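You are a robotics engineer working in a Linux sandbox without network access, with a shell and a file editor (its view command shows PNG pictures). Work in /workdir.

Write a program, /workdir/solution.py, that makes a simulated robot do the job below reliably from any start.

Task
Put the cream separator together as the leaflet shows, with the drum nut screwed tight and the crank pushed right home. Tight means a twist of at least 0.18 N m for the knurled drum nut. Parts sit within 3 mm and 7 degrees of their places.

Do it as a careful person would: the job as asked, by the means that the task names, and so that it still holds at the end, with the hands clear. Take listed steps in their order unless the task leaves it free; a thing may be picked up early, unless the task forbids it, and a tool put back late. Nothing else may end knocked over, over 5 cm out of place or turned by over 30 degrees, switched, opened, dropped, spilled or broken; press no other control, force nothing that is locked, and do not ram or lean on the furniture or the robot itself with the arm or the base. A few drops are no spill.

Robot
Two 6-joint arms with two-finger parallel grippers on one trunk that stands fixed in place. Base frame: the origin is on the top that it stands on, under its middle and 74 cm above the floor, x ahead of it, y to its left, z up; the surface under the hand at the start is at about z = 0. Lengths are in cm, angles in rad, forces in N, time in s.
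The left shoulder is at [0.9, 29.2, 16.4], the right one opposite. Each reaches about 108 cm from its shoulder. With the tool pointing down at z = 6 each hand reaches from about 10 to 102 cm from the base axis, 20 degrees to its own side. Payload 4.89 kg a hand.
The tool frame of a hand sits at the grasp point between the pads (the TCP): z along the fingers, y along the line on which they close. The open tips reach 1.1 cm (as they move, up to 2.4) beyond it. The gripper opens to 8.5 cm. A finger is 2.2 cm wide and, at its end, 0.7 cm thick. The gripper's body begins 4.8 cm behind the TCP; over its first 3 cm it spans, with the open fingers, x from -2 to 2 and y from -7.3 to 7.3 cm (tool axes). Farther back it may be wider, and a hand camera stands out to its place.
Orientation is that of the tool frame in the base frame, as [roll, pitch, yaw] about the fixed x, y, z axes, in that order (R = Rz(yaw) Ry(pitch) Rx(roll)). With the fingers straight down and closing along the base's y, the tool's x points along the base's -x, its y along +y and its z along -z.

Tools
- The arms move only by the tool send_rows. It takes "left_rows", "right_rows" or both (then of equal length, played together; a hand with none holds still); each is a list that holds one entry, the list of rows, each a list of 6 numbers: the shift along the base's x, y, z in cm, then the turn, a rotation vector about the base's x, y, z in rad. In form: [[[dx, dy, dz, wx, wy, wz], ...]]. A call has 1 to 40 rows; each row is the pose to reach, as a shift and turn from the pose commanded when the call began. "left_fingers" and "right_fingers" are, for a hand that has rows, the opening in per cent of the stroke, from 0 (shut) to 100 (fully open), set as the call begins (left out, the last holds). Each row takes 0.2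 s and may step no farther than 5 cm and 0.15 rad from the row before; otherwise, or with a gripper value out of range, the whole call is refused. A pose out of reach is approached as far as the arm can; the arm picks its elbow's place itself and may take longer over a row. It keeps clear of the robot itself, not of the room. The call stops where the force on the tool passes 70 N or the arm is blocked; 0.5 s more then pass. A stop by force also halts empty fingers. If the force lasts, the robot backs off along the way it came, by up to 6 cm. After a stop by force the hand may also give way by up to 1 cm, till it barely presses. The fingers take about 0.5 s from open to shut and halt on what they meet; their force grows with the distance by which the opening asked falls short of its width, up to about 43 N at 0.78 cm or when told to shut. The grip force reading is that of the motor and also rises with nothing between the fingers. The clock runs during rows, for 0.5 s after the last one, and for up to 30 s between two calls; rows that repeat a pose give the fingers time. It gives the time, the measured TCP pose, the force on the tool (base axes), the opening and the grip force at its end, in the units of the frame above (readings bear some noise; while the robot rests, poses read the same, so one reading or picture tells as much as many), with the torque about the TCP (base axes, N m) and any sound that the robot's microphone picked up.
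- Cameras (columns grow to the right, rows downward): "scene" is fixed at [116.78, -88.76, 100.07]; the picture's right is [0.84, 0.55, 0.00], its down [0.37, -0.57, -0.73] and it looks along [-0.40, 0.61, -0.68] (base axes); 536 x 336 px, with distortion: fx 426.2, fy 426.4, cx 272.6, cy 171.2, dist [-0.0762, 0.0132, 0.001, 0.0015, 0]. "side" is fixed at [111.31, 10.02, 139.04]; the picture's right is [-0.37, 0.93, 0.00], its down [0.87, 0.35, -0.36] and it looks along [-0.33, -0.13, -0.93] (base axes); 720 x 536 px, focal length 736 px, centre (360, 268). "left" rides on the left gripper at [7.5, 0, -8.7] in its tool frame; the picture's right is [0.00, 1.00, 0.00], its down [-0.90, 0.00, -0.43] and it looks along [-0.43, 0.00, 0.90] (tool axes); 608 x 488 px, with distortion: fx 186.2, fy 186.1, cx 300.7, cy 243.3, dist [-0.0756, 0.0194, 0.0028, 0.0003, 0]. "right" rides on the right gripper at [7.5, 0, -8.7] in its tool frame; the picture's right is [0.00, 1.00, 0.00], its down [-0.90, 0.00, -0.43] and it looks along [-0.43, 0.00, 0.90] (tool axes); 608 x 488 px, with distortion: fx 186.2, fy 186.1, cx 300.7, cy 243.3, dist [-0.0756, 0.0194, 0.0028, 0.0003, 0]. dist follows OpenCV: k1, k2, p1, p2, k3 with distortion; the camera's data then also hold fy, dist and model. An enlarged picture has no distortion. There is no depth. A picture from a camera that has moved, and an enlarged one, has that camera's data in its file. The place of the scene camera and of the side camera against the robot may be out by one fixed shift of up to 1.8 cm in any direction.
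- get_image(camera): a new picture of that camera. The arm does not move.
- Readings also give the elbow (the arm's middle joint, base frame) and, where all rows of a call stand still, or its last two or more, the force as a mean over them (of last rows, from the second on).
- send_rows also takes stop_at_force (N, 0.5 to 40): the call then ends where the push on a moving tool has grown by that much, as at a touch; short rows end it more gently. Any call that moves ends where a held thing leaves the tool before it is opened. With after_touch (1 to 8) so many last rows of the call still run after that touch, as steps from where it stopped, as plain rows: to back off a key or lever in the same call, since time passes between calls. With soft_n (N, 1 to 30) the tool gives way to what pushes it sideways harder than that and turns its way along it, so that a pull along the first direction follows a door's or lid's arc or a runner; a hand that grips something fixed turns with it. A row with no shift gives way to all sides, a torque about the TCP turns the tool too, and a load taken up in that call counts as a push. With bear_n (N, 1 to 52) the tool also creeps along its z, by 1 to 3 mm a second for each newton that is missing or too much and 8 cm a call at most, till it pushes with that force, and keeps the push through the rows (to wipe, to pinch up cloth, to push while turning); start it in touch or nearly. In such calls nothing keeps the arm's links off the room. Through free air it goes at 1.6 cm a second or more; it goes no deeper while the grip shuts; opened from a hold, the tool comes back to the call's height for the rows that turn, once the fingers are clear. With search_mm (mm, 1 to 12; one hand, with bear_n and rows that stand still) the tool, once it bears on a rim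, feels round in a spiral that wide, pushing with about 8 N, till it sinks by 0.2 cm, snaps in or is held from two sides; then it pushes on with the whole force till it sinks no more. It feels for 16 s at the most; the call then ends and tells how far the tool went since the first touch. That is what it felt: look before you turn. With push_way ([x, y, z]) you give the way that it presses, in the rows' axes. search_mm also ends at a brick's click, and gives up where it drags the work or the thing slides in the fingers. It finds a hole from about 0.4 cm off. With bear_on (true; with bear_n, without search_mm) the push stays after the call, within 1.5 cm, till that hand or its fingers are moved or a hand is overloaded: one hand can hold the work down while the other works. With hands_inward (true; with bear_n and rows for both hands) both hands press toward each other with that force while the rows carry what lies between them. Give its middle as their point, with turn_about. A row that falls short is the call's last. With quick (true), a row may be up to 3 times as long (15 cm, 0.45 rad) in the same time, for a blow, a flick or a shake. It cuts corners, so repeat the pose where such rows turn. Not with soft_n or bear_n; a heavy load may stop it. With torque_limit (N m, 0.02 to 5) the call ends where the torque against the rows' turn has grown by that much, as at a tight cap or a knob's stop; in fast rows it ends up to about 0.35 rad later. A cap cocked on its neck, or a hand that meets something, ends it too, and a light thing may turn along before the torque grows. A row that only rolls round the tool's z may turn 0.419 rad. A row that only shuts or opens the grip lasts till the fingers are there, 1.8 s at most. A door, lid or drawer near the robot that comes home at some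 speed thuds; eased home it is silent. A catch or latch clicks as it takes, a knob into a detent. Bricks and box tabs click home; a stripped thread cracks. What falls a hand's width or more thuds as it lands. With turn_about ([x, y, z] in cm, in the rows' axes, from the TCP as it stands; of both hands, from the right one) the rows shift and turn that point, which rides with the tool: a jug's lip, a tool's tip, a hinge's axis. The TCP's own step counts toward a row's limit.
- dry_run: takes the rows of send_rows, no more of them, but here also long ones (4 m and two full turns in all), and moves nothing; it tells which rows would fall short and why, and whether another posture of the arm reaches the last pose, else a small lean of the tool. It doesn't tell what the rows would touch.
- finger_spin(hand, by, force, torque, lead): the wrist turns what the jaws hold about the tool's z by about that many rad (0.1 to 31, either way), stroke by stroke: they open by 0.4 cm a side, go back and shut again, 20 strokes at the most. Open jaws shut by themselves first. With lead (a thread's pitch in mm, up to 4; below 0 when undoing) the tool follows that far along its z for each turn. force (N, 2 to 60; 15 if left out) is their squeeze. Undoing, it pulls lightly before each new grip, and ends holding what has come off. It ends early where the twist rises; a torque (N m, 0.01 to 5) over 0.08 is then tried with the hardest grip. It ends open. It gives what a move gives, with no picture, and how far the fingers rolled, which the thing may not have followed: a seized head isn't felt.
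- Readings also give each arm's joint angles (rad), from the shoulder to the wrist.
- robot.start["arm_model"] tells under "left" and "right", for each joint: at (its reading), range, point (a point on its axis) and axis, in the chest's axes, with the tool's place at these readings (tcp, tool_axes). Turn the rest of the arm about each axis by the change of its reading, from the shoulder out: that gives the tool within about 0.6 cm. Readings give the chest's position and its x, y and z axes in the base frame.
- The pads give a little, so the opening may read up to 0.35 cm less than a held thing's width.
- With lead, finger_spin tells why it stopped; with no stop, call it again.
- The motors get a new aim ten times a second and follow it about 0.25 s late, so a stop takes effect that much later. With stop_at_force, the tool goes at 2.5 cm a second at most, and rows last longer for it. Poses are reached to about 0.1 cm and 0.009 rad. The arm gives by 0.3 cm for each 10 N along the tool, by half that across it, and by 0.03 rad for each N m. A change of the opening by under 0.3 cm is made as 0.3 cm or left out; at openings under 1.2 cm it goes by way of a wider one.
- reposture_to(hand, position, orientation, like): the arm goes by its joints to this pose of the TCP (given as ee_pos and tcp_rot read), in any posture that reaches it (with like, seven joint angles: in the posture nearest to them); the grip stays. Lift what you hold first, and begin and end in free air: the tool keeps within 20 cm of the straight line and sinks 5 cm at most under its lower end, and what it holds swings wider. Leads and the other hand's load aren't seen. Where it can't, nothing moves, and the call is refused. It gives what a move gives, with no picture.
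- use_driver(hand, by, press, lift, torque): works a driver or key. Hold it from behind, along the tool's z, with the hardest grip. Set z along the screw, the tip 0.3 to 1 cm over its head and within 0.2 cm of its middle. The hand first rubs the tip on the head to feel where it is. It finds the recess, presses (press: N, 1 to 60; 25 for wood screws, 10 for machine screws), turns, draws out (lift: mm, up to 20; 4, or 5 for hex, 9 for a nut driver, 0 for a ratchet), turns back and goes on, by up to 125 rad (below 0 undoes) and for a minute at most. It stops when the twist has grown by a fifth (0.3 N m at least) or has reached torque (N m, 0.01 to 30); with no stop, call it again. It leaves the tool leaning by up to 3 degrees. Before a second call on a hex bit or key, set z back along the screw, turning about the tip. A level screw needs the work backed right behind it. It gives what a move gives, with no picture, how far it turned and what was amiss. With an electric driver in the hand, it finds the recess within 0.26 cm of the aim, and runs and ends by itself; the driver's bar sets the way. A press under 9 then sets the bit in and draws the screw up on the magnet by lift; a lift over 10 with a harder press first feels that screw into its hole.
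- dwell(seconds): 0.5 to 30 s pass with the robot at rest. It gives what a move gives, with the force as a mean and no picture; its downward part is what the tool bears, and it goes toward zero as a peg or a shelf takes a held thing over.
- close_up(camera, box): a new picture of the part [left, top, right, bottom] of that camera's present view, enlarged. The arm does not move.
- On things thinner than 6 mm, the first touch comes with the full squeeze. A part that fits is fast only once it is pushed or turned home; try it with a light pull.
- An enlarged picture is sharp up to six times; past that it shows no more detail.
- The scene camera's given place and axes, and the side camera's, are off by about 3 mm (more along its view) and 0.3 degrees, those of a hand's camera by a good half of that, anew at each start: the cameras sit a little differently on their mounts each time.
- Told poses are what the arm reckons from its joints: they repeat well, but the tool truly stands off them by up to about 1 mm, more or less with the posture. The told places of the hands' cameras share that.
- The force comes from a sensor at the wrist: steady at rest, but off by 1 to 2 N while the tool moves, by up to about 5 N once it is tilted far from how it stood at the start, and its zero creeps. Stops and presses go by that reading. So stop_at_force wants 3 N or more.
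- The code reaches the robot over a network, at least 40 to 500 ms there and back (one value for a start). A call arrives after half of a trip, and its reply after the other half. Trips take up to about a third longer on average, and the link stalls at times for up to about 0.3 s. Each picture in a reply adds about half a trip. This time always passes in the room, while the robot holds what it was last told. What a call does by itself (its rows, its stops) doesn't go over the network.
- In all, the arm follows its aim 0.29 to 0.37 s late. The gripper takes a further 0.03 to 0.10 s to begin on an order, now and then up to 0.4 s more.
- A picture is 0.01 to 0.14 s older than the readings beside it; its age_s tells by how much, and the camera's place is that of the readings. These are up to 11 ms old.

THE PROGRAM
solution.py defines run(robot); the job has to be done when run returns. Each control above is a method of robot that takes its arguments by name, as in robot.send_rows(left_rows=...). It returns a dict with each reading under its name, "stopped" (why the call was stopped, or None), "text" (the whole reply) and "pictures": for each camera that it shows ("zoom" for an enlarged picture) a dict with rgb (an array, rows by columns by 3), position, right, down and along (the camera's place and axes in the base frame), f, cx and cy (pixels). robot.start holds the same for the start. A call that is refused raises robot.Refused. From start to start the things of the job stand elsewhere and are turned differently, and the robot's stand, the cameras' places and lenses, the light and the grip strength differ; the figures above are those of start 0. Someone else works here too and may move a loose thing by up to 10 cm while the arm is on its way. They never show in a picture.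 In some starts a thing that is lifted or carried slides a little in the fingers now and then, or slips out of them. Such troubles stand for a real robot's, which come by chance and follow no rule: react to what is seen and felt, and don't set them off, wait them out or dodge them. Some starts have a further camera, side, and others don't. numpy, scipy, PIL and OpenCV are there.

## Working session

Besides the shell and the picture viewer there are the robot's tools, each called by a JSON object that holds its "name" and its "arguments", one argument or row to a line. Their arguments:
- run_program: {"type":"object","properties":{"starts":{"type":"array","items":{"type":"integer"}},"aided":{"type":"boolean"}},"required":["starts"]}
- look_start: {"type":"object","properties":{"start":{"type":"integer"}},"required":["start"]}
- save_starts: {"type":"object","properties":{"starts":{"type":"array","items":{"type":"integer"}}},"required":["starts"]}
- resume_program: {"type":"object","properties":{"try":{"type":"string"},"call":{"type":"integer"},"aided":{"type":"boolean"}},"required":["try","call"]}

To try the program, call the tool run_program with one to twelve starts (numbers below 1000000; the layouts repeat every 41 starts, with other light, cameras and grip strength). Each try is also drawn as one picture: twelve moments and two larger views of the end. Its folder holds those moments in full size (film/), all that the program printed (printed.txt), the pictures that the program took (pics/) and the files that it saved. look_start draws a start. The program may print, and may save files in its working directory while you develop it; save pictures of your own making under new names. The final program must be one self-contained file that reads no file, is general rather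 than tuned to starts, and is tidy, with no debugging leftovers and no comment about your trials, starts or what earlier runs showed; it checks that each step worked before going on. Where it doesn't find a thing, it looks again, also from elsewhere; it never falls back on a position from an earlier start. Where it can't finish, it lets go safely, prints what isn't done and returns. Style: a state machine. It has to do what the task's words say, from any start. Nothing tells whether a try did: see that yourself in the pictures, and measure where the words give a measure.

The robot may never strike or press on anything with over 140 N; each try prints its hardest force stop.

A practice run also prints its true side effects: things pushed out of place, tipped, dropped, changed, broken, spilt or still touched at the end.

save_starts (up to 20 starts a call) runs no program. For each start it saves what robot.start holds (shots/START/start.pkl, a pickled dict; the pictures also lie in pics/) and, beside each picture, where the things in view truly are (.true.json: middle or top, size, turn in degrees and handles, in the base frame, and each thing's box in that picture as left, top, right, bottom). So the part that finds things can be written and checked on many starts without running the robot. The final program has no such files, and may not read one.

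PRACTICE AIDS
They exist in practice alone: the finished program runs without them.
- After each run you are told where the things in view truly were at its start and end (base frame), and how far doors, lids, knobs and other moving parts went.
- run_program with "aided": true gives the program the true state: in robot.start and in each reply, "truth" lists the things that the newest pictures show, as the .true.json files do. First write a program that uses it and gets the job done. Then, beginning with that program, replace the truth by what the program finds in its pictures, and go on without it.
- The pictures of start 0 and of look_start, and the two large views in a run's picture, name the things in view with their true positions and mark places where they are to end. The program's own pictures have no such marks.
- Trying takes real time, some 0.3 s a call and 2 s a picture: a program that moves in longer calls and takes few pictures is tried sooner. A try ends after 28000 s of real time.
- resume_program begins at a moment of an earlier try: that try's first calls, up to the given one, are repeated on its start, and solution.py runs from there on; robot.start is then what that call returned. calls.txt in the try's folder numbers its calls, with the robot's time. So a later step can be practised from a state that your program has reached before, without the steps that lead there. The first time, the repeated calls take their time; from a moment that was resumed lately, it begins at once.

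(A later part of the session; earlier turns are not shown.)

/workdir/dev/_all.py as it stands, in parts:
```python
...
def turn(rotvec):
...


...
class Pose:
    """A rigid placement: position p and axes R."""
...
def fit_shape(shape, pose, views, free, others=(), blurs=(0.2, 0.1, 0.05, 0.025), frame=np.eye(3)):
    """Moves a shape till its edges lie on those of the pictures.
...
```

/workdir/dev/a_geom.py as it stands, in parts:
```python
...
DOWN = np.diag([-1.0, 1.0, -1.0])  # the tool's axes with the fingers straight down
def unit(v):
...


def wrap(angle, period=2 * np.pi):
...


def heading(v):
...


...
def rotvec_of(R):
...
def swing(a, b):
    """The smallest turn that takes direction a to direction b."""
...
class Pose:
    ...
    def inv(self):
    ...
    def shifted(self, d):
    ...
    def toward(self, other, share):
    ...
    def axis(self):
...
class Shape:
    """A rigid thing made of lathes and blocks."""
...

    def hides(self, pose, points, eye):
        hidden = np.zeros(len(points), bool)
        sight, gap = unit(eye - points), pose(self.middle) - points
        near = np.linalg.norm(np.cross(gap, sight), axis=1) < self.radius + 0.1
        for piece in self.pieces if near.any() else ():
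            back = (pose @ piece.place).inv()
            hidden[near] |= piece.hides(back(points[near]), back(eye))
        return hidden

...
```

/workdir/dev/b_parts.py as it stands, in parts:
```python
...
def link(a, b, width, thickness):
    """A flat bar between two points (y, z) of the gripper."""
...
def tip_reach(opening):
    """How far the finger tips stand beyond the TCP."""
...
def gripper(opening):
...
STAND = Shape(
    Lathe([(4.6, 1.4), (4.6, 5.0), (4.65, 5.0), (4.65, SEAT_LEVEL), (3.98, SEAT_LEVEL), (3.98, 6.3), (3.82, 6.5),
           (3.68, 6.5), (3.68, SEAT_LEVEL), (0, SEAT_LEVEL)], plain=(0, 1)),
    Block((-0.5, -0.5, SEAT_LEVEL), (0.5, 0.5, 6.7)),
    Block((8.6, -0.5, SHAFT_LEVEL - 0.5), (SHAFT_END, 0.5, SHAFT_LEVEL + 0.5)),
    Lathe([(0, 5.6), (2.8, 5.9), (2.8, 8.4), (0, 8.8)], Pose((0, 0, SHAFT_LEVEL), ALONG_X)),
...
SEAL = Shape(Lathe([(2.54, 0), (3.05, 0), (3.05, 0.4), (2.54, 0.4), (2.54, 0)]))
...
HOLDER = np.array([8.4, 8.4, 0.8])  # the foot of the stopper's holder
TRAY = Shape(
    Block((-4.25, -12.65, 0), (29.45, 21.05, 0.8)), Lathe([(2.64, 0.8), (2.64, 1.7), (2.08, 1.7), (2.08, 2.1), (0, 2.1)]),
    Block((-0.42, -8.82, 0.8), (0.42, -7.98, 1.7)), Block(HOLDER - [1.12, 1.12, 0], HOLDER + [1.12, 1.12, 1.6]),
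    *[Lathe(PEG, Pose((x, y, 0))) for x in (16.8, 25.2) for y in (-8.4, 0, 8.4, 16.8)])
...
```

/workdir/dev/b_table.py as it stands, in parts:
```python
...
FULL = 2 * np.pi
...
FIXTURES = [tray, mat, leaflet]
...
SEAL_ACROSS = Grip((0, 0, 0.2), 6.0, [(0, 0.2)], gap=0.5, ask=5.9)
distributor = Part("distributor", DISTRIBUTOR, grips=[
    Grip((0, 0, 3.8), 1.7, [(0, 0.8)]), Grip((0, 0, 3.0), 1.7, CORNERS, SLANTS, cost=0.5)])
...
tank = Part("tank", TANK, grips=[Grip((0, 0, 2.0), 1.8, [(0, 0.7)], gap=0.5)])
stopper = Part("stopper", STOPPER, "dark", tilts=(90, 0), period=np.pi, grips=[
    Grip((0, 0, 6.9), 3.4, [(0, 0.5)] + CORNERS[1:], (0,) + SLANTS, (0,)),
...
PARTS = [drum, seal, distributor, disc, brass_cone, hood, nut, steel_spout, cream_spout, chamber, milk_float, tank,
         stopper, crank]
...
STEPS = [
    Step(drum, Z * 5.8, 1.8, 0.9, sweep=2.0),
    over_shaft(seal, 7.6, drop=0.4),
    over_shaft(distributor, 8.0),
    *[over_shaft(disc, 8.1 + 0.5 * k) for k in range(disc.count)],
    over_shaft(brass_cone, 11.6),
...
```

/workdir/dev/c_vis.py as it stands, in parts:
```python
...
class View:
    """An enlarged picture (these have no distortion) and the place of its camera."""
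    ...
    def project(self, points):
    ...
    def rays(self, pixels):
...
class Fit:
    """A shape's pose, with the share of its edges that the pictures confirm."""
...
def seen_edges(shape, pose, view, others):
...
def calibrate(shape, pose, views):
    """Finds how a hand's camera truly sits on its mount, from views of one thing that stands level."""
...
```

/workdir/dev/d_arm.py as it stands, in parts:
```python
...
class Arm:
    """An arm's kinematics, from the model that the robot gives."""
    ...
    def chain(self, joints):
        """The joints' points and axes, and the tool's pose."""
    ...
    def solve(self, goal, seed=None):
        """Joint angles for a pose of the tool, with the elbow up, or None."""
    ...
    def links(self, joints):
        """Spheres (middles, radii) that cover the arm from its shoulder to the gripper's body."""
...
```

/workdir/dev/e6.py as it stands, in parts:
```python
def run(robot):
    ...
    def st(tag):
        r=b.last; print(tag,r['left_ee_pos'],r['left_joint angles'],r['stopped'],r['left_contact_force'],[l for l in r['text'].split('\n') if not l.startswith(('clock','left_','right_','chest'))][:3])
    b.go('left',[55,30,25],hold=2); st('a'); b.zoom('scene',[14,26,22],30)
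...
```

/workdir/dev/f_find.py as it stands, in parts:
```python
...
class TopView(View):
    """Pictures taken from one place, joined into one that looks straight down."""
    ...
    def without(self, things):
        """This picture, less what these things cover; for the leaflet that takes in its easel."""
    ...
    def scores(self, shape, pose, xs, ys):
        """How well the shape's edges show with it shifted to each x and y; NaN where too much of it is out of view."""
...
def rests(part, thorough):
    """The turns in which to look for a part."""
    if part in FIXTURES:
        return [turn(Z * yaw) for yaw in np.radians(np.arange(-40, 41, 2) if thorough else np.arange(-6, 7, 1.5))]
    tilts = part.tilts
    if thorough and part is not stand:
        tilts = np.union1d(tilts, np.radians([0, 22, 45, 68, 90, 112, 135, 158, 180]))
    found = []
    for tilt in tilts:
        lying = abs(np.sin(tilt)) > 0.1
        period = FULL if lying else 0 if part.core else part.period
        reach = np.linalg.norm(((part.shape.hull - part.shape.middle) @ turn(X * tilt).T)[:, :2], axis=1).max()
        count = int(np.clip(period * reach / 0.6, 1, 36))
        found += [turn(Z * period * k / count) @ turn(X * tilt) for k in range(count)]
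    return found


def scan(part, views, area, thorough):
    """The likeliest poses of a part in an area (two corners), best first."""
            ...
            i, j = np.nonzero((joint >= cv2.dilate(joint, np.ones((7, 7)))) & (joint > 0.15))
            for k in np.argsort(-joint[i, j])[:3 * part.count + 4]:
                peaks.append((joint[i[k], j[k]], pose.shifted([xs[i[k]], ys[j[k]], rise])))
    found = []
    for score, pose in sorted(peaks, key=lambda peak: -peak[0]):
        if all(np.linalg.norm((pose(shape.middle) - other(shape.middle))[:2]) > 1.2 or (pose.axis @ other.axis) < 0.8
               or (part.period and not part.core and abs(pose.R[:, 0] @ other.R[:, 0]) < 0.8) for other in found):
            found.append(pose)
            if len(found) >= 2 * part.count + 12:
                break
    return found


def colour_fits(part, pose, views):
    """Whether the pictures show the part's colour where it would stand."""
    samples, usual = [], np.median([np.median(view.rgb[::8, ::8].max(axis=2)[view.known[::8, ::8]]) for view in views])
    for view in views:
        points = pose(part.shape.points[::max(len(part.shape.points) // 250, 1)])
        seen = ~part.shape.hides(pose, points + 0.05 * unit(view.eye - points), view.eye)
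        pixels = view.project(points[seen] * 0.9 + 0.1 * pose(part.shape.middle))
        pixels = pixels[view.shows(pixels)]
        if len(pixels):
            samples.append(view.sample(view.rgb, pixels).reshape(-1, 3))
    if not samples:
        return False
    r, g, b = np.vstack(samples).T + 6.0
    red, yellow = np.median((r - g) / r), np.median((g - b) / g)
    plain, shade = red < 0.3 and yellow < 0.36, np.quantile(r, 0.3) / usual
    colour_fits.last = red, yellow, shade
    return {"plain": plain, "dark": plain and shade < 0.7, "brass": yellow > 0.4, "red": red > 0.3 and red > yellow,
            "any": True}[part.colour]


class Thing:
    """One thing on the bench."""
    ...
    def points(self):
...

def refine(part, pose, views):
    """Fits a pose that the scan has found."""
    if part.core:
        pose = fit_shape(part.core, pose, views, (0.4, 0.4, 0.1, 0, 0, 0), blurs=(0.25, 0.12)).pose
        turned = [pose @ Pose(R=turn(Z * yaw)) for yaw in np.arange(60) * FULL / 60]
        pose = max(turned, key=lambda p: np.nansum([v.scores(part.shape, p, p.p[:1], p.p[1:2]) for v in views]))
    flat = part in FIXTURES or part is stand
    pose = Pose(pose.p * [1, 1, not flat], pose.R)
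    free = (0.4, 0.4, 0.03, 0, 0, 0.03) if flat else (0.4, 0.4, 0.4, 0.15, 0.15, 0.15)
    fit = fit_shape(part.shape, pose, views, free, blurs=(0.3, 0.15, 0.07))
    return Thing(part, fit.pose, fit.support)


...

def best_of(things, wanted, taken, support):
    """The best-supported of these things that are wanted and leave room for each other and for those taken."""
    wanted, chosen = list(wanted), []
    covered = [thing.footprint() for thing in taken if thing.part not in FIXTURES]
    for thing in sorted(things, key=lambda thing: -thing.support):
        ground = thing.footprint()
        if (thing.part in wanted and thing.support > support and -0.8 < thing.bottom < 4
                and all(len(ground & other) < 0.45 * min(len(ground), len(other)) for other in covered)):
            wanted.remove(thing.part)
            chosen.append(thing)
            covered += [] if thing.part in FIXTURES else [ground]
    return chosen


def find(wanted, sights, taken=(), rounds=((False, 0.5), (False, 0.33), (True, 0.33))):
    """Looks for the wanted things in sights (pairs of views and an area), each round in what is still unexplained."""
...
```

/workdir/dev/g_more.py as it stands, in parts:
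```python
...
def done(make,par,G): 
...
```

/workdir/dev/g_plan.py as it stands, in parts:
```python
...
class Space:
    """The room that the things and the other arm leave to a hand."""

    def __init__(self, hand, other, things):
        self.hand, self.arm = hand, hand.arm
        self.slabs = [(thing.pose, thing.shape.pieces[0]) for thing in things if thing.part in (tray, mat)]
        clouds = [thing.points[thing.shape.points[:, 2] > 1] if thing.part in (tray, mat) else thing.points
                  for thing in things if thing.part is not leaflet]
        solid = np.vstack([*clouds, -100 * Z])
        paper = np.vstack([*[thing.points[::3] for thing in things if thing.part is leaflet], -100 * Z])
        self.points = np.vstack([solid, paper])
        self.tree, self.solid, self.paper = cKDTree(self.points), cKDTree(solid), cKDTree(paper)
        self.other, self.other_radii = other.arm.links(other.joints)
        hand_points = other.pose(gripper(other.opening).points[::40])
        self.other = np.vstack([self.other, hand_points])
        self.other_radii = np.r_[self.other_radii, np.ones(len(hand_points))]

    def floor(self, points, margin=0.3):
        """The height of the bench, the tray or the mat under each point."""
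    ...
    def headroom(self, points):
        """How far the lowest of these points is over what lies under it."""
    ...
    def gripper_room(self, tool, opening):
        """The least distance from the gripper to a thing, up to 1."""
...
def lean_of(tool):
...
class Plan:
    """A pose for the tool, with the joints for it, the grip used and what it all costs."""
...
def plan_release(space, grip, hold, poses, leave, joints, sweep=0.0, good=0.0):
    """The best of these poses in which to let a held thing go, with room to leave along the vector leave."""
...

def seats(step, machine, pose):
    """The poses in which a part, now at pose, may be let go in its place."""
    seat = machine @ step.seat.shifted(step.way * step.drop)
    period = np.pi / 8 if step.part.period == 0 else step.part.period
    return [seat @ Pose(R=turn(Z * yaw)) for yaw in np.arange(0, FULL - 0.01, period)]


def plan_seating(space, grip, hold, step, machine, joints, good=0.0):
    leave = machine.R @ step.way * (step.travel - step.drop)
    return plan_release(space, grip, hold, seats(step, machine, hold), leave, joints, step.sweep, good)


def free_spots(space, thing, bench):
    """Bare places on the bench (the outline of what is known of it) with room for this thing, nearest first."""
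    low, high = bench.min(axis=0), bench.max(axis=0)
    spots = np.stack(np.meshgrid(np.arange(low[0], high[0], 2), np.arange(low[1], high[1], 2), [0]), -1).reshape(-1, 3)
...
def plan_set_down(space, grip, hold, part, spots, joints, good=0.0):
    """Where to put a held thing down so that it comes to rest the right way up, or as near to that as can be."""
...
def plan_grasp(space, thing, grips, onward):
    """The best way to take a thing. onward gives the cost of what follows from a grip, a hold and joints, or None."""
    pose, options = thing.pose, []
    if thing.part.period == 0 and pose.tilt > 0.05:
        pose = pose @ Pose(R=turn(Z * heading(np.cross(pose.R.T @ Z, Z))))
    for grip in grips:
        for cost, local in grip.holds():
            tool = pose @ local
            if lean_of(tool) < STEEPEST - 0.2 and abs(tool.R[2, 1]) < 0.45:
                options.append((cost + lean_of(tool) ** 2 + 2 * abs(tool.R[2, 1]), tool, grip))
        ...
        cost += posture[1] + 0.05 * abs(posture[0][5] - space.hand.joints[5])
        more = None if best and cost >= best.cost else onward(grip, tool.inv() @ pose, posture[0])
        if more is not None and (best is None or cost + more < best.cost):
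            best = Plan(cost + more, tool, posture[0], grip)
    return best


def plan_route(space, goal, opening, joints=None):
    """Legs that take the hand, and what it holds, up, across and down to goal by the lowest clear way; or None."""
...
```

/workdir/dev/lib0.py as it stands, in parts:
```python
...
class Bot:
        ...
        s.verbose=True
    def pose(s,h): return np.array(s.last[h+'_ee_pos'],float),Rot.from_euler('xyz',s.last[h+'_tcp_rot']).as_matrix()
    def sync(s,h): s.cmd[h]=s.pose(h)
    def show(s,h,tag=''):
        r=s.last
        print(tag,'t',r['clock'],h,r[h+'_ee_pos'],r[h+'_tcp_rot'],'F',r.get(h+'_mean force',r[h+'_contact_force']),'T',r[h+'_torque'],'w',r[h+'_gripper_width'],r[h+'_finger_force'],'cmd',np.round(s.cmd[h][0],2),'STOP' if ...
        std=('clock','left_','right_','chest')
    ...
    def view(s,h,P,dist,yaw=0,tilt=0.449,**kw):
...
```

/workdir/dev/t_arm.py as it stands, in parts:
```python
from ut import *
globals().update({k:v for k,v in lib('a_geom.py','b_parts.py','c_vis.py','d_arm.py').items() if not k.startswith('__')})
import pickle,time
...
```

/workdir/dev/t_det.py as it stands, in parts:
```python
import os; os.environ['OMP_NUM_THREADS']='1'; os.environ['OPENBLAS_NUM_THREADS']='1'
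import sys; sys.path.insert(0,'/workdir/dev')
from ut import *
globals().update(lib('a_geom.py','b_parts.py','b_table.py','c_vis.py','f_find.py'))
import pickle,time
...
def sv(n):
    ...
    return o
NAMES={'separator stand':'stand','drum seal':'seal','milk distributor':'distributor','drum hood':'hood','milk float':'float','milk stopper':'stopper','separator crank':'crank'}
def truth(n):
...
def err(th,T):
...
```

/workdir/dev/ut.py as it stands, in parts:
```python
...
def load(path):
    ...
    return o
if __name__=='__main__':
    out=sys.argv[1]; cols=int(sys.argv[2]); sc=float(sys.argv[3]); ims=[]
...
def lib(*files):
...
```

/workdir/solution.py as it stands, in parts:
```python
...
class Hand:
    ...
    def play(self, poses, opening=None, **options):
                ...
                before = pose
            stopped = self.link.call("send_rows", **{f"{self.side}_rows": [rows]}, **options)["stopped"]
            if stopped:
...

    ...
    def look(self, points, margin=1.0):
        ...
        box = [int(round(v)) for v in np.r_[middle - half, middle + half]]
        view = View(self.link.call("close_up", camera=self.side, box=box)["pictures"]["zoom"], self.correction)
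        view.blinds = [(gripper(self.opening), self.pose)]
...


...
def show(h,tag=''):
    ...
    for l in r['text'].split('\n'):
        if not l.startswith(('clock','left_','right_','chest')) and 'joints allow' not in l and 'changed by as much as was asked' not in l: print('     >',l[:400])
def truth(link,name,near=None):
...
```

View /workdir/pics/m.png

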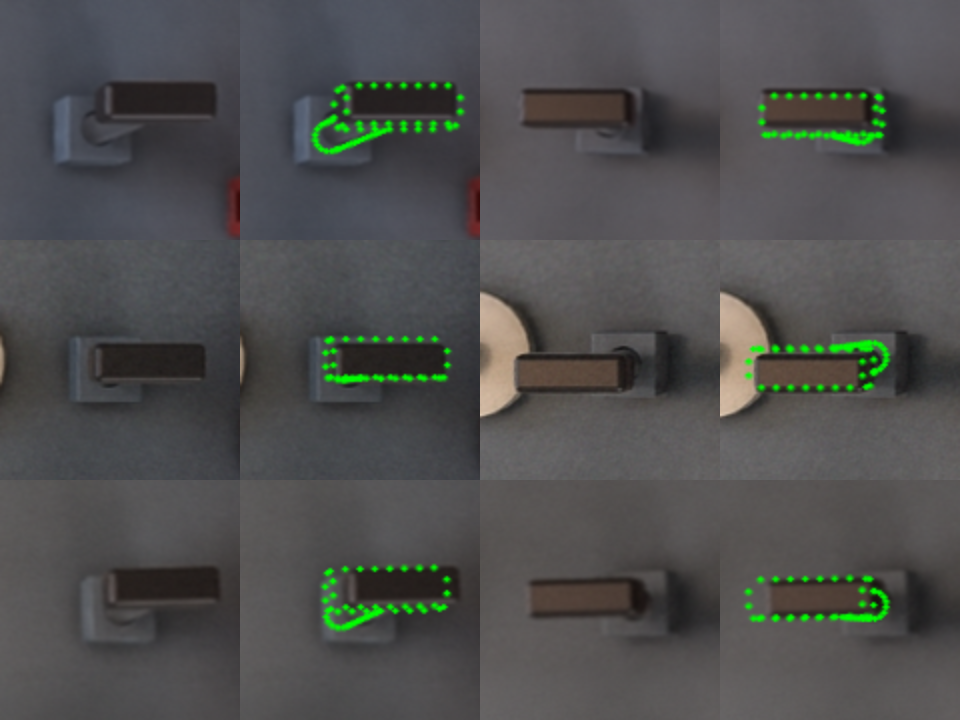

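```bash
cd /workdir/dev; python3 - <<'E'
p='/workdir/dev/f_find.py'; s=open(p).read()
a=s.index('def refine('); b=s.index('def best_of(')
s=s[:a]+'''def best_turn(part, pose, views):
    """The pose turned about its axis to where the part's edges show best."""
    turned = [pose @ Pose(R=turn(Z * yaw)) for yaw in np.arange(0, part.period, 0.1)]
    return max(turned, key=lambda p: np.nansum([view.scores(part.shape, p, p.p[:1], p.p[1:2]) for view in views]))


def refine(part, pose, views, free=(0.4, 0.4, 0.4, 0.15, 0.15, 0.15)):
    """Fits a pose that the scan has found."""
    if part.core:
        pose = best_turn(part, fit_shape(part.core, pose, views, (0.4, 0.4, 0.1, 0, 0, 0), blurs=(0.25, 0.12)).pose, views)
    if part in FIXTURES or part is stand:
        pose, free = Pose(pose.p * [1, 1, 0], pose.R), (0.4, 0.4, 0.03, 0, 0, 0.03)
    fit = fit_shape(part.shape, pose, views, free, blurs=(0.3, 0.15, 0.07))
    return Thing(part, fit.pose, fit.support)


def candidates(wanted, views, area, taken, thorough):
    """What in an area may be one of the wanted things (one entry for each)."""
    found = []
    for part in dict.fromkeys(wanted):
        poses = [pose for pose in scan(part, views, area, thorough) if colour_fits(part, pose, views)]
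        found += [refine(part, pose, views) for pose in poses[:2 * wanted.count(part) + 3 + 5 * thorough]]
    for holder in [thing.pose(HOLDER) for thing in taken if thing.part is tray and stopper in wanted]:
        if (area[0] < holder[:2]).all() and (holder[:2] < area[1]).all():
            pose = best_turn(stopper, Pose(holder), views)
            found.append(refine(stopper, pose, views, (0.2, 0.2, 0.02, 0.02, 0.02, 0.15)))
    return found


'''+s[b:]
s=s.replace("    if thorough and part is not stand:","    if thorough and part not in (stand, stopper):")
s=s.replace("2 * part.count + 12:","2 * part.count + 8:")
open(p,'w').write(s)
p='/workdir/dev/b_table.py'; s=open(p).read()
s=s.replace('"dark", tilts=(90, 0)','"dark", tilts=(90,)')
open(p,'w').write(s)
E
cat > t_v.py <<'E'
from t_det import *
for n in (0,3,7,12,13,20,21,25,28,31,34,38):
    A,C,B,D=sv(n); T=truth(n); t=[t for t in T if t['name']=='stopper'][0]
    PB={p.name:p for p in PARTS+FIXTURES+[stand]}
    th=[Thing(PB[nm],Pose(p,R),s) for nm,p,R,s in pickle.load(open(f'/workdir/surveys/{n}_found.pkl','rb')) if nm!='stopper']
    kn=[x for x in th if x.part not in (tray,mat)]
    c=[x for vs,ar in (([A,B],((16,-60),(82,3))),([C,D],((16,-3),(82,58)))) for x in candidates([stopper],[v.without(kn) for v in vs],ar,th,False)]
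    c.sort(key=lambda x:-x.support)
    def col(x): colour_fits(stopper,x.pose,[A,B] if x.pose.p[1]<0 else [C,D]); return colour_fits.last[2]
    print(n,t['tilt'],['%.2f e%.1f t%.0f c%.2f'%(x.support,err(x,T),np.degrees(x.pose.tilt),col(x)) for x in c[:4]])
E
python3 t_v.py
```

```text
0 0 ['0.52 e0.2 t1 c0.36', '0.27 e5.6 t98 c0.59', '0.26 e4.5 t88 c0.64', '0.20 e15.8 t86 c0.68']
3 0 ['0.47 e0.4 t0 c0.40', '0.29 e16.3 t91 c0.61', '0.28 e5.0 t78 c0.45', '0.25 e16.5 t88 c0.61']
7 89 ['0.43 e0.3 t92 c0.32', '0.35 e0.9 t91 c0.49', '0.27 e3.0 t81 c0.46', '0.26 e13.6 t88 c0.65']
12 89 ['0.49 e0.3 t86 c0.46', '0.28 e0.4 t81 c0.54', '0.27 e1.2 t79 c0.62', '0.24 e6.3 t84 c0.55']
13 0 ['0.48 e0.3 t0 c0.47']
20 83 ['0.41 e0.3 t84 c0.59', '0.28 e36.1 t88 c0.65', '0.25 e36.3 t83 c0.58', '0.24 e36.2 t84 c0.64']
21 0 ['0.49 e0.3 t1 c0.36', '0.35 e76.0 t91 c0.60', '0.30 e15.7 t91 c0.63', '0.29 e3.3 t85 c0.46']
25 89 ['0.47 e0.3 t89 c0.43', '0.44 e1.2 t90 c0.74', '0.28 e2.2 t92 c0.51', '0.27 e4.3 t0 c0.35']
28 89 ['0.48 e0.1 t86 c0.45', '0.31 e1.2 t83 c0.70', '0.25 e23.8 t87 c0.72', '0.23 e4.4 t0 c0.45']
31 89 ['0.46 e0.3 t88 c0.27', '0.37 e16.2 t83 c0.45', '0.32 e4.5 t91 c0.42', '0.30 e45.0 t88 c0.62']
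34 89 ['0.55 e0.2 t90 c0.39', '0.40 e63.1 t84 c0.53', '0.33 e6.1 t87 c0.37', '0.30 e1.2 t85 c0.55']
38 89 ['0.48 e0.2 t88 c0.51', '0.33 e1.1 t92 c0.57', '0.27 e29.1 t88 c0.58', '0.27 e28.4 t83 c0.50']
```

```bash
cd /workdir/dev; sed -i 's/shade < 0.7/shade < 0.8/' f_find.py
cat > e_hand.py <<'E'


class Hand:
    """One arm with its gripper and camera."""

    def __init__(self, link, side):
        self.link, self.side = link, side
        start = link.robot.start
        self.arm = Arm(start, side)
        picture = start["pictures"][side]
        self.lens = float(picture["f"]), np.array([picture["cx"], picture["cy"]]), np.array(picture["rgb"].shape[1::-1])
        self.mount = self.pose.inv() @ View(picture).camera
        self.correction = Pose()  # of the camera's place on its mount
        self.held = None  # the thing in the fingers
        self.hold = Pose()  # its pose in the tool's frame

    def reading(self, name):
        return np.array(self.link.last[f"{self.side}_{name}"], float)

    @property
    def pose(self):
        return Pose(self.reading("ee_pos"), Rotation.from_euler("xyz", self.reading("tcp_rot")).as_matrix())

    @property
    def joints(self):
        return self.reading("joint angles")[Arm.JOINTS]

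    @property
    def opening(self):
        return float(self.reading("gripper_width"))

    @property
    def force(self):
        return self.reading("mean force" if f"{self.side}_mean force" in self.link.last else "contact_force")

    @property
    def camera(self):
        return self.pose @ self.mount @ self.correction

    @property
    def load(self):
        """The pose of the held thing."""
        return self.pose @ self.hold

    def play(self, poses, opening=None, **options):
        """Sends poses as rows. Gives why the hand stopped early, or None."""
        if opening is not None:
            options[f"{self.side}_fingers"] = float(np.clip(opening / 8.5 * 100, 0, 100))
        start = self.pose
        while poses:
            rows = []
            for pose in poses[:40]:
                w = rotvec_of(pose.R @ start.R.T)
                if rows and np.linalg.norm(w) > 2.9:
                    break
                rows.append([float(v) for v in np.r_[pose.p - start.p, w]])
            stopped = self.link.call("send_rows", **{f"{self.side}_rows": [rows]}, **options)["stopped"]
            if stopped:
                return stopped
            poses, start = poses[len(rows):], poses[len(rows) - 1]
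        return None

    def move(self, *legs, step=4.0, opening=None, **options):
        """Goes through legs, each a pose or a list of poses, easing off at the end of each."""
        poses, here = [], self.pose
        for leg in legs:
            poses += eased([here] + (leg if isinstance(leg, list) else [leg]), step)
            here = poses[-1]
        return self.play(poses + [here], opening, **options)

    def creep(self, goal, way, marks=(), force=4.0):
        """Goes to goal against the direction way till the tool meets something; slowly at the end and at marks."""
        left = float((self.pose.p - goal.p) @ way)
        poses = eased([self.pose, goal.shifted(way * left)], 0.6)
        while left > 0:
            slow = min(abs(left - mark) for mark in (0, *marks))
            left = max(left - np.clip(slow - 0.35, 0.1, 0.45), 0)
            poses.append(goal.shifted(way * left))
        return self.play(poses + [goal], stop_at_force=force)

    def bear(self, way, force, rows=5, **options):
        """Presses along way with this force."""
        return self.play([self.pose] * rows, bear_n=force, push_way=[float(v) for v in way], **options)

    def fingers(self, opening):
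        return self.play([self.pose] * 3, opening)

    def look(self, points, margin=1.0):
        """An enlarged picture that takes in these points."""
        f, centre, size = self.lens
        q = self.camera.inv()(np.atleast_2d(points))
        depth = np.maximum(q[:, 2:], 3.0)
        pixels, pad = centre + f * q[:, :2] / depth, f * margin / depth
        low, high = np.clip((pixels - pad).min(axis=0), 0, size), np.clip((pixels + pad).max(axis=0), 0, size)
        half = size / 2 * np.clip(((high - low) / size).max(), 1 / 6, 1)
        middle = np.clip((low + high) / 2, half, size - half)
        box = [int(round(v)) for v in np.r_[middle - half, middle + half]]
        view = View(self.link.call("close_up", camera=self.side, box=box)["pictures"]["zoom"], self.correction)
        view.blinds = [(gripper(self.opening), self.pose)]
        return view


def pointing_down(position, yaw=0.0):
    return Pose(position, turn(Z * yaw) @ DOWN)


def eased(path, step, turn_step=0.13):
    """Poses for rows along a path, with short rows at both ends."""
    lengths = [max(np.linalg.norm(b.p - a.p) / step, np.linalg.norm(rotvec_of(b.R @ a.R.T)) / turn_step, 1e-6)
               for a, b in zip(path, path[1:])]
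    marks = np.r_[0, np.cumsum(lengths)]
    for count in range(1, 400):
        speeds = np.minimum(np.minimum(np.arange(count) + 1, count - np.arange(count)) * 0.34, 1)
        if speeds.sum() >= marks[-1]:
            break
    poses = []
    for mark in np.cumsum(speeds) / speeds.sum() * marks[-1]:
        i = min(np.searchsorted(marks, mark), len(lengths)) - 1
        poses.append(path[i].toward(path[i + 1], (mark - marks[i]) / lengths[i]))
    return poses


class Link:
    """The connection to the robot; keeps the newest readings."""

    def __init__(self, robot):
        self.robot, self.last = robot, robot.start

    def call(self, control, **arguments):
        reply = getattr(self.robot, control)(**arguments)
        self.last = reply if "left_ee_pos" in reply else {**self.last, **reply}
        return reply
E
python3 - <<'E'
p='/workdir/dev/a_geom.py'; s=open(p).read()
s=s.replace('''    def hides(self, pose, points, eye):
        hidden''','''    def joined(self, other, pose):
        """This shape with another fixed to it at pose."""
        pieces = [copy.copy(piece) for piece in other.pieces]
        for piece in pieces:
            piece.place = pose @ piece.place
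        return Shape(*self.pieces, *pieces)

    def hides(self, pose, points, eye):
        hidden''')
open(p,'w').write(s)
p='/workdir/dev/g_plan.py'; s=open(p).read()
s=s.replace('''def seats(step, machine, pose):
    """The poses in which a part, now at pose, may be let go in its place."""
    seat = machine @ step.seat.shifted(step.way * step.drop)
    period = np.pi / 8 if step.part.period == 0 else step.part.period
    return [seat @ Pose(R=turn(Z * yaw)) for yaw in np.arange(0, FULL - 0.01, period)]


def plan_seating(space, grip, hold, step, machine, joints, good=0.0):
    leave = machine.R @ step.way * (step.travel - step.drop)
    return plan_release(space, grip, hold, seats(step, machine, hold), leave, joints, step.sweep, good)
''','''def plan_seating(space, grip, hold, step, machine, joints, good=0.0):
    """How to bring a held part to its place on the machine (a pose). One that is to be turned is held end on."""
    if step.sweep and hold.axis[2] > -0.99:
        return None
    seat = machine @ step.seat.shifted(step.way * step.drop)
    poses = [seat @ Pose(R=turn(Z * yaw)) for yaw in np.arange(0, FULL - 0.01, step.part.period or np.pi / 8)]
    return plan_release(space, grip, hold, poses, machine.R @ step.way * (step.travel - step.drop), joints, step.sweep, good)
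''')
s=s.replace('''onward gives the cost of what follows from a grip, a hold and joints, or None."""''','''onward gives the cost of what follows from a plan and its hold, or None."""''')
s=s.replace('''        more = None if best and cost >= best.cost else onward(grip, tool.inv() @ pose, posture[0])
        if more is not None and (best is None or cost + more < best.cost):
            best = Plan(cost + more, tool, posture[0], grip)
''','''        plan = Plan(cost, tool, posture[0], grip)
        more = None if best and cost >= best.cost else onward(plan, tool.inv() @ pose)
        if more is not None and (best is None or cost + more < best.cost):
            best = plan
            best.cost += more
''')
open(p,'w').write(s)
E
cat > h_job.py <<'E'


# --------------------------------------------------------------- the job

State = enum.Enum("State", "SURVEY CHOOSE SEARCH APPROACH LOOSEN GRIP SET_DOWN CARRY AIM INSERT TIGHTEN RELEASE "
                           "PUSH_HOME CHECK FINISH END")

SIDES = {"left": 1, "right": -1}
AREAS = {"left": np.array([(16, -3), (82, 58)]), "right": np.array([(16, -60), (82, 3)])}
SEEN = 0.33  # the share of a part's edges that a close look must confirm
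TRIES = 8  # for each step
TIGHT = 0.3  # N m
THREAD = 1.5  # mm a turn


class Job:
    """The state machine. Each state is a method that gives the next state."""

    def __init__(self, robot):
        self.link = Link(robot)
        self.hands = [Hand(self.link, side) for side in ("right", "left")]
        self.hand = self.hands[0]
        self.fixtures, self.loose = [], []
        self.machine = None  # the stand with what has been put on it
        self.bench = None  # points (x, y) that are known to be on the bench
        self.done = 0  # steps of the leaflet
        self.tries, self.searches, self.misses, self.shunned = 0, 0, 0, []
        self.target, self.plan = None, None

    def run(self):
        state = State.SURVEY
        while state is not State.END:
            try:
                state = getattr(self, state.name.lower())()
            except self.link.robot.Refused as refusal:
                print("The robot refused a call:", refusal)
                state = State.END if state is State.FINISH else State.FINISH

    # ---- helpers

    @property
    def step(self):
        return STEPS[self.done]

    @property
    def way(self):
        """The direction from which the present part comes to its place."""
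        return self.machine.pose.R @ self.step.way

    def space(self, hand=None, without=None):
        hand = hand or self.hand
        things = [thing for thing in [*self.fixtures, self.machine, *self.loose] if thing and thing is not without]
        other = self.hands[hand is self.hands[0]]
        return Space(hand, other.arm, other.joints if hand is self.hand else other.arm.solve(self.parking(other)), things)

    def travel(self, goal, opening=None, joints=None):
        """Takes the working hand to a pose by a clear way. Tells whether it got there."""
        hand = self.hand
        legs = plan_route(self.space(), goal, opening or 0.0, joints)
        if legs is None:
            return False
        hand.move(*legs, step=3.0 if hand.held else 4.5, opening=opening)
        return np.linalg.norm(hand.pose.p - goal.p) < 1 and np.linalg.norm(rotvec_of(goal.R @ hand.pose.R.T)) < 0.1

    def parking(self, hand):
        return pointing_down((42, 58 * SIDES[hand.side], 42))

    def use(self, hand):
        """Parks the working hand, if it is another, and works with this one from now on."""
        if hand is not self.hand:
            self.travel(self.parking(self.hand))
            self.hand = hand

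    def overlook(self, shift=(0, 0)):
        """Pictures of the working hand's half of the bench, from two places."""
        side, sights = SIDES[self.hand.side], []
        for x, y, middle in ((57, 32, 30), (53, 9, 13)):
            if self.travel(pointing_down((x + shift[0], (y + shift[1]) * side, 42)), 8.5):
                sights.append([self.hand.look([[x + a, middle * side + y + b, 0] for a in (-15.5, 15.5) for b in (-18, 18)], 0)
                               for x in (33.5, 64) for y in (-17.5, 17.5)])
        return sights

    def calibrate_camera(self):
        """Looks at the bare stand from all round to learn how the working hand's camera sits."""
        views = []
        for height, yaw in ((27, -2), (15, -2), (15, 0), (27, 0), (27, 2), (15, 2)):
            if self.travel(pointing_down(self.machine.pose.p + Z * height, yaw), 8.5):
                views.append(self.hand.look(self.machine.points, 0.5))
        self.machine.pose, self.hand.correction = calibrate(STAND, self.machine.pose, views)

    def missing(self):
        """The parts that are still to be put on and whose places aren't known."""
        wanted = [step.part for step in STEPS[self.done:]]
        for thing in self.loose:
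            if thing.part in wanted:
                wanted.remove(thing.part)
        return wanted

    def retry(self, why):
        """Begins the step anew with empty fingers."""
        print(f"{self.step.part.name}: {why}")
        self.hand.held = None
        self.tries += 1
        return State.CHOOSE if self.tries < TRIES else State.FINISH

    def holds(self):
        """Whether the fingers still stand as wide as the part."""
        return abs(self.hand.opening - self.plan.grip.width) < 0.3

    def lost(self):
        self.hand.held = None
        self.hand.move(self.hand.pose.shifted(Z * 3), step=1.5)
        return self.retry("it has left the fingers")

    def best_grasp(self, hand, thing, grips=None):
        """The best way for a hand to take a thing: straight to its place, or else to put it down anew."""
        space = self.space(hand, without=thing)
        spots = free_spots(space, thing, self.bench)

        def onward(plan, hold):
            cost = 1.5 * sum(np.linalg.norm(rotvec_of(plan.tool.R @ R.T)) < 0.5 for R in self.shunned)
            if grips:
                return cost
            seating = plan_seating(space, plan.grip, hold, self.step, self.machine.pose, plan.joints, good=0.5)
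            if seating:
                return cost + seating.cost
            down = plan_set_down(space, plan.grip, hold, thing.part, spots, plan.joints, good=1.5)
            return down and cost + down.cost + 4

        return plan_grasp(space, thing, grips or thing.part.grips, onward)

    def on_pedestal(self, thing):
        return thing.part is seal and thing.bottom > 1.3 and any(
            np.linalg.norm((fixture.pose.p - thing.pose.p)[:2]) < 1 for fixture in self.fixtures if fixture.part is tray)

    def measure(self, thing):
        """Looks closely at a thing under the hand and notes its pose. Tells whether it is there."""
        hand, space = self.hand, self.space(without=thing)
        others = [(other.shape, other.pose) for other in [*self.fixtures, self.machine, *self.loose]
                  if other is not thing and other.part is not leaflet
                  and np.linalg.norm(other.middle - thing.middle) < other.shape.radius + thing.shape.radius + 4]
        views, spin = [hand.look(thing.points, 1.2)], 0.1 * bool(thing.part.period)
        fit = fit_shape(thing.shape, thing.pose, views, (0.5, 0.5, 0.1, 0.1, 0.1, spin), others, WIDE, thing.pose.R)
        if fit.support < SEEN * 0.7:
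            return False
        levels = [*space.floor(fit.pose(thing.shape.hull)), 1.7 if thing.part in (seal, disc, brass_cone) else 0.0]
        rest = min(levels, key=lambda height: abs(height - fit.pose.p[2]))
        if fit.pose.tilt < 0.06 and abs(rest - fit.pose.p[2]) < 0.4:
            flat = Pose(fit.pose.p + views[0].rays(views[0].project(fit.pose.p)) * (rest - fit.pose.p[2])
                        / views[0].rays(views[0].project(fit.pose.p))[2], swing(fit.pose.axis, Z) @ fit.pose.R)
            level_fit = fit_shape(thing.shape, flat, views, (0.2, 0.2, 0.02, 0, 0, spin), others)
            if level_fit.support > max(fit.support - 0.07, SEEN):
                thing.pose = level_fit.pose
                return True
        for yaw in (1.2, -1.2, 0.6, -0.6):
            aside = hand.pose.turned(turn(Z * yaw), thing.middle)
            joints = hand.arm.solve(aside, hand.joints)
            if joints is not None and self.travel(aside, joints=joints):
                views.append(hand.look(fit.pose(thing.shape.hull), 1.0))
                break
        fit = fit_shape(thing.shape, fit.pose, views, (0.4, 0.4, 0.4, 0.1, 0.1, spin), others, WIDE, fit.pose.R)
        thing.pose = fit.pose
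        return fit.support > SEEN

    def reach_down(self, plan, thing):
        """Brings the open fingers down round a thing. Tells whether they got there."""
        hand = self.hand
        tips = plan.tool(gripper(plan.grip.open).hull)[:, 2].min()
        if not self.travel(plan.tool.shifted(Z * max(thing.top - tips + 1, 1.5)), plan.grip.open, plan.joints):
            return False
        hand.creep(plan.tool, Z)
        if np.linalg.norm(hand.pose.p - plan.tool.p) < 0.2:
            return True
        hand.move(hand.pose.shifted(Z * 3), step=1.5)
        return False

    def let_go(self, leave):
        """Opens the fingers and draws them off along leave."""
        hand = self.hand
        hand.fingers(self.plan.grip.open)
        hand.held = None
        hand.move(hand.pose.shifted(leave), step=2.0)

    # ---- states

    def survey(self):
        """Finds the stand, learns both cameras' places on it, and finds all other things."""
        right, left = self.hands
        self.hand = left
        self.use(right)
        for shift in ((0, 0), (-6, -5), (5, 6)):
            sights = {}
            for hand in self.hands:
                self.use(hand)
                sights[hand] = self.overlook(shift)
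            middle = [TopView(views[-1]) for views in sights.values() if views]
            self.fixtures = find([leaflet], [(middle, np.array([(20, -20), (48, 30)]))], (), FIXTURE_ROUNDS)
            found = find([stand], [(middle, np.array([(30, -20), (75, 32)]))], self.fixtures)
            if found:
                break
        else:
            return State.FINISH
        self.machine, halves = found[0], []
        for hand in (left, right):
            self.use(hand)
            self.calibrate_camera()
            for view in itertools.chain(*sights[hand]):
                view.camera = view.camera @ hand.correction
            halves.append(([TopView(views) for views in sights[hand]], AREAS[hand.side]))
        for part, (views, _), area in zip((mat, tray), halves, ([(35, 15), (70, 55)], [(25, -50), (55, -10)])):
            self.fixtures += find([part], [(views, np.array(area))], self.fixtures, FIXTURE_ROUNDS)
        self.loose = find(self.missing(), halves, [*self.fixtures, self.machine])
        self.bench = np.vstack([thing.pose(thing.shape.hull)[:, :2] for thing in [*self.fixtures, self.machine, *self.loose]
                                if thing.part is not leaflet])
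        return State.CHOOSE

    def choose(self):
        """Picks the thing, the hand and the grasp for the present step."""
        things = [thing for thing in self.loose if thing.part is self.step.part]
        if not things:
            return State.SEARCH
        options = []
        for thing in sorted(things, key=lambda thing: thing.pose.tilt + 0.01 * np.linalg.norm(thing.middle - self.machine.middle)):
            for hand in sorted(self.hands, key=lambda hand: -SIDES[hand.side] * thing.middle[1]):
                cost = 0.5 * (hand is not self.hand) + 0.04 * max(-SIDES[hand.side] * thing.middle[1], 0)
                plan = None if options and cost + 1 > min(options)[0] else self.best_grasp(hand, thing)
                if plan:
                    options.append((cost + plan.cost, len(options), hand, thing, plan))
            if options and min(options)[0] < 2:
                break
        if not options:
            self.loose.remove(things[0])
            return self.retry("no way to take it")
        _, _, hand, self.target, self.plan = min(options)
        self.use(hand)
        return State.APPROACH

    def search(self):
        """Looks over the bench again, each time from other places, for what is gone or has been moved."""
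        shift = ((0, 0), (-7, -6), (6, 5), (7, -7), (-6, 6))[self.searches % 5]
        self.searches += 1
        for hand in sorted(self.hands, key=lambda hand: hand is not self.hand):
            self.use(hand)
            views, area = [TopView(views) for views in self.overlook(shift)], AREAS[hand.side]
            for thing in list(self.loose):
                fit = fit_shape(thing.shape, thing.pose, views, (0.1, 0.1, 0.1, 0.03, 0.03, 0.03),
                                [(self.machine.shape, self.machine.pose)], (0.15, 0.07))
                if fit.count > 60 and fit.support < 0.6 * thing.support:
                    self.loose.remove(thing)
            self.loose += find(self.missing(), [(views, area)], [*self.fixtures, self.machine, *self.loose])
            if any(thing.part is self.step.part for thing in self.loose):
                return State.CHOOSE
        return self.retry("not found")

    def approach(self):
        """Goes over the thing, looks whether and just how it lies there, and plans the grasp anew."""
        thing, plan = self.target, self.plan
        tips = plan.tool(gripper(plan.grip.open).hull)[:, 2].min()
        if not self.travel(plan.tool.shifted(Z * (thing.top - tips + 3.5)), plan.grip.open, plan.joints):
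            self.shunned.append(plan.tool.R)
            return self.retry("no way to it")
        if not self.measure(thing):
            self.loose.remove(thing)
            return self.retry("it isn't where it was")
        self.plan = self.best_grasp(self.hand, thing)
        if self.plan is None:
            return self.retry("no way to take it")
        if self.on_pedestal(thing) and self.seal_gap() < 0.8:
            return State.LOOSEN
        return State.GRIP

    def seal_gap(self):
        """The gap between the seal and its pedestal's plug, where the finger is to go in."""
        ring = self.target.pose
        pedestal = next(fixture for fixture in self.fixtures if fixture.part is tray).pose
        view = self.hand.look(self.target.points, 1.0)
        plug = fit_shape(Shape(TRAY.pieces[1]), pedestal, [view], (0.3, 0.3, 0, 0, 0, 0), [(SEAL, ring)]).pose
        return 0.46 + (ring.p - plug.p) @ self.pinch_side()

    def pinch_side(self):
        closing = self.plan.tool.R[:, 1]
        return closing * np.sign(closing @ (self.plan.tool.p - self.target.pose.p))

    def loosen(self):
        """Shifts the seal on its pedestal, so that a finger fits inside it."""
        hand, ring = self.hand, self.target
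        shift = self.pinch_side() * (0.94 - self.seal_gap())
        across = self.best_grasp(hand, ring, [SEAL_ACROSS])
        if across is None or not self.reach_down(across, ring):
            return self.retry("no way to shift it")
        hand.fingers(SEAL_ACROSS.ask)
        hand.move(hand.pose.shifted(shift), step=0.5)
        hand.fingers(SEAL_ACROSS.open)
        hand.move(hand.pose.shifted(Z * 3), step=2.0)
        ring.pose = ring.pose.shifted(shift)
        self.tries += 1
        return State.APPROACH if self.tries < TRIES else State.FINISH

    def grip(self):
        """Takes the thing and lifts it clear."""
        hand, thing, plan = self.hand, self.target, self.plan
        self.loose.remove(thing)
        reached = self.reach_down(plan, thing)
        if reached:
            hand.fingers(plan.grip.ask)
        if not reached or not self.holds():
            if reached:
                self.let_go(Z * 4)
            self.loose.append(thing)
            self.shunned.append(plan.tool.R)
            return self.retry("the fingers missed it")
        hand.held, hand.hold = thing, hand.pose.inv() @ thing.pose
        hand.move(hand.pose.shifted(Z * 2.5), step=1.0)
        return State.CARRY if self.holds() else self.lost()

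    def carry(self):
        """Brings the part before its place, if it can go there as it is held."""
        hand, step = self.hand, self.step
        plan = plan_seating(self.space(), self.plan.grip, hand.hold, step, self.machine.pose, hand.joints)
        if plan is None:
            return State.SET_DOWN
        self.plan = plan
        arrived = self.travel(plan.tool.shifted(self.way * (step.travel - step.drop + 0.5)), joints=plan.joints)
        if not self.holds():
            return self.lost()
        return State.AIM if arrived else State.SET_DOWN

    def set_down(self):
        """Puts the part on a free spot, to take it anew."""
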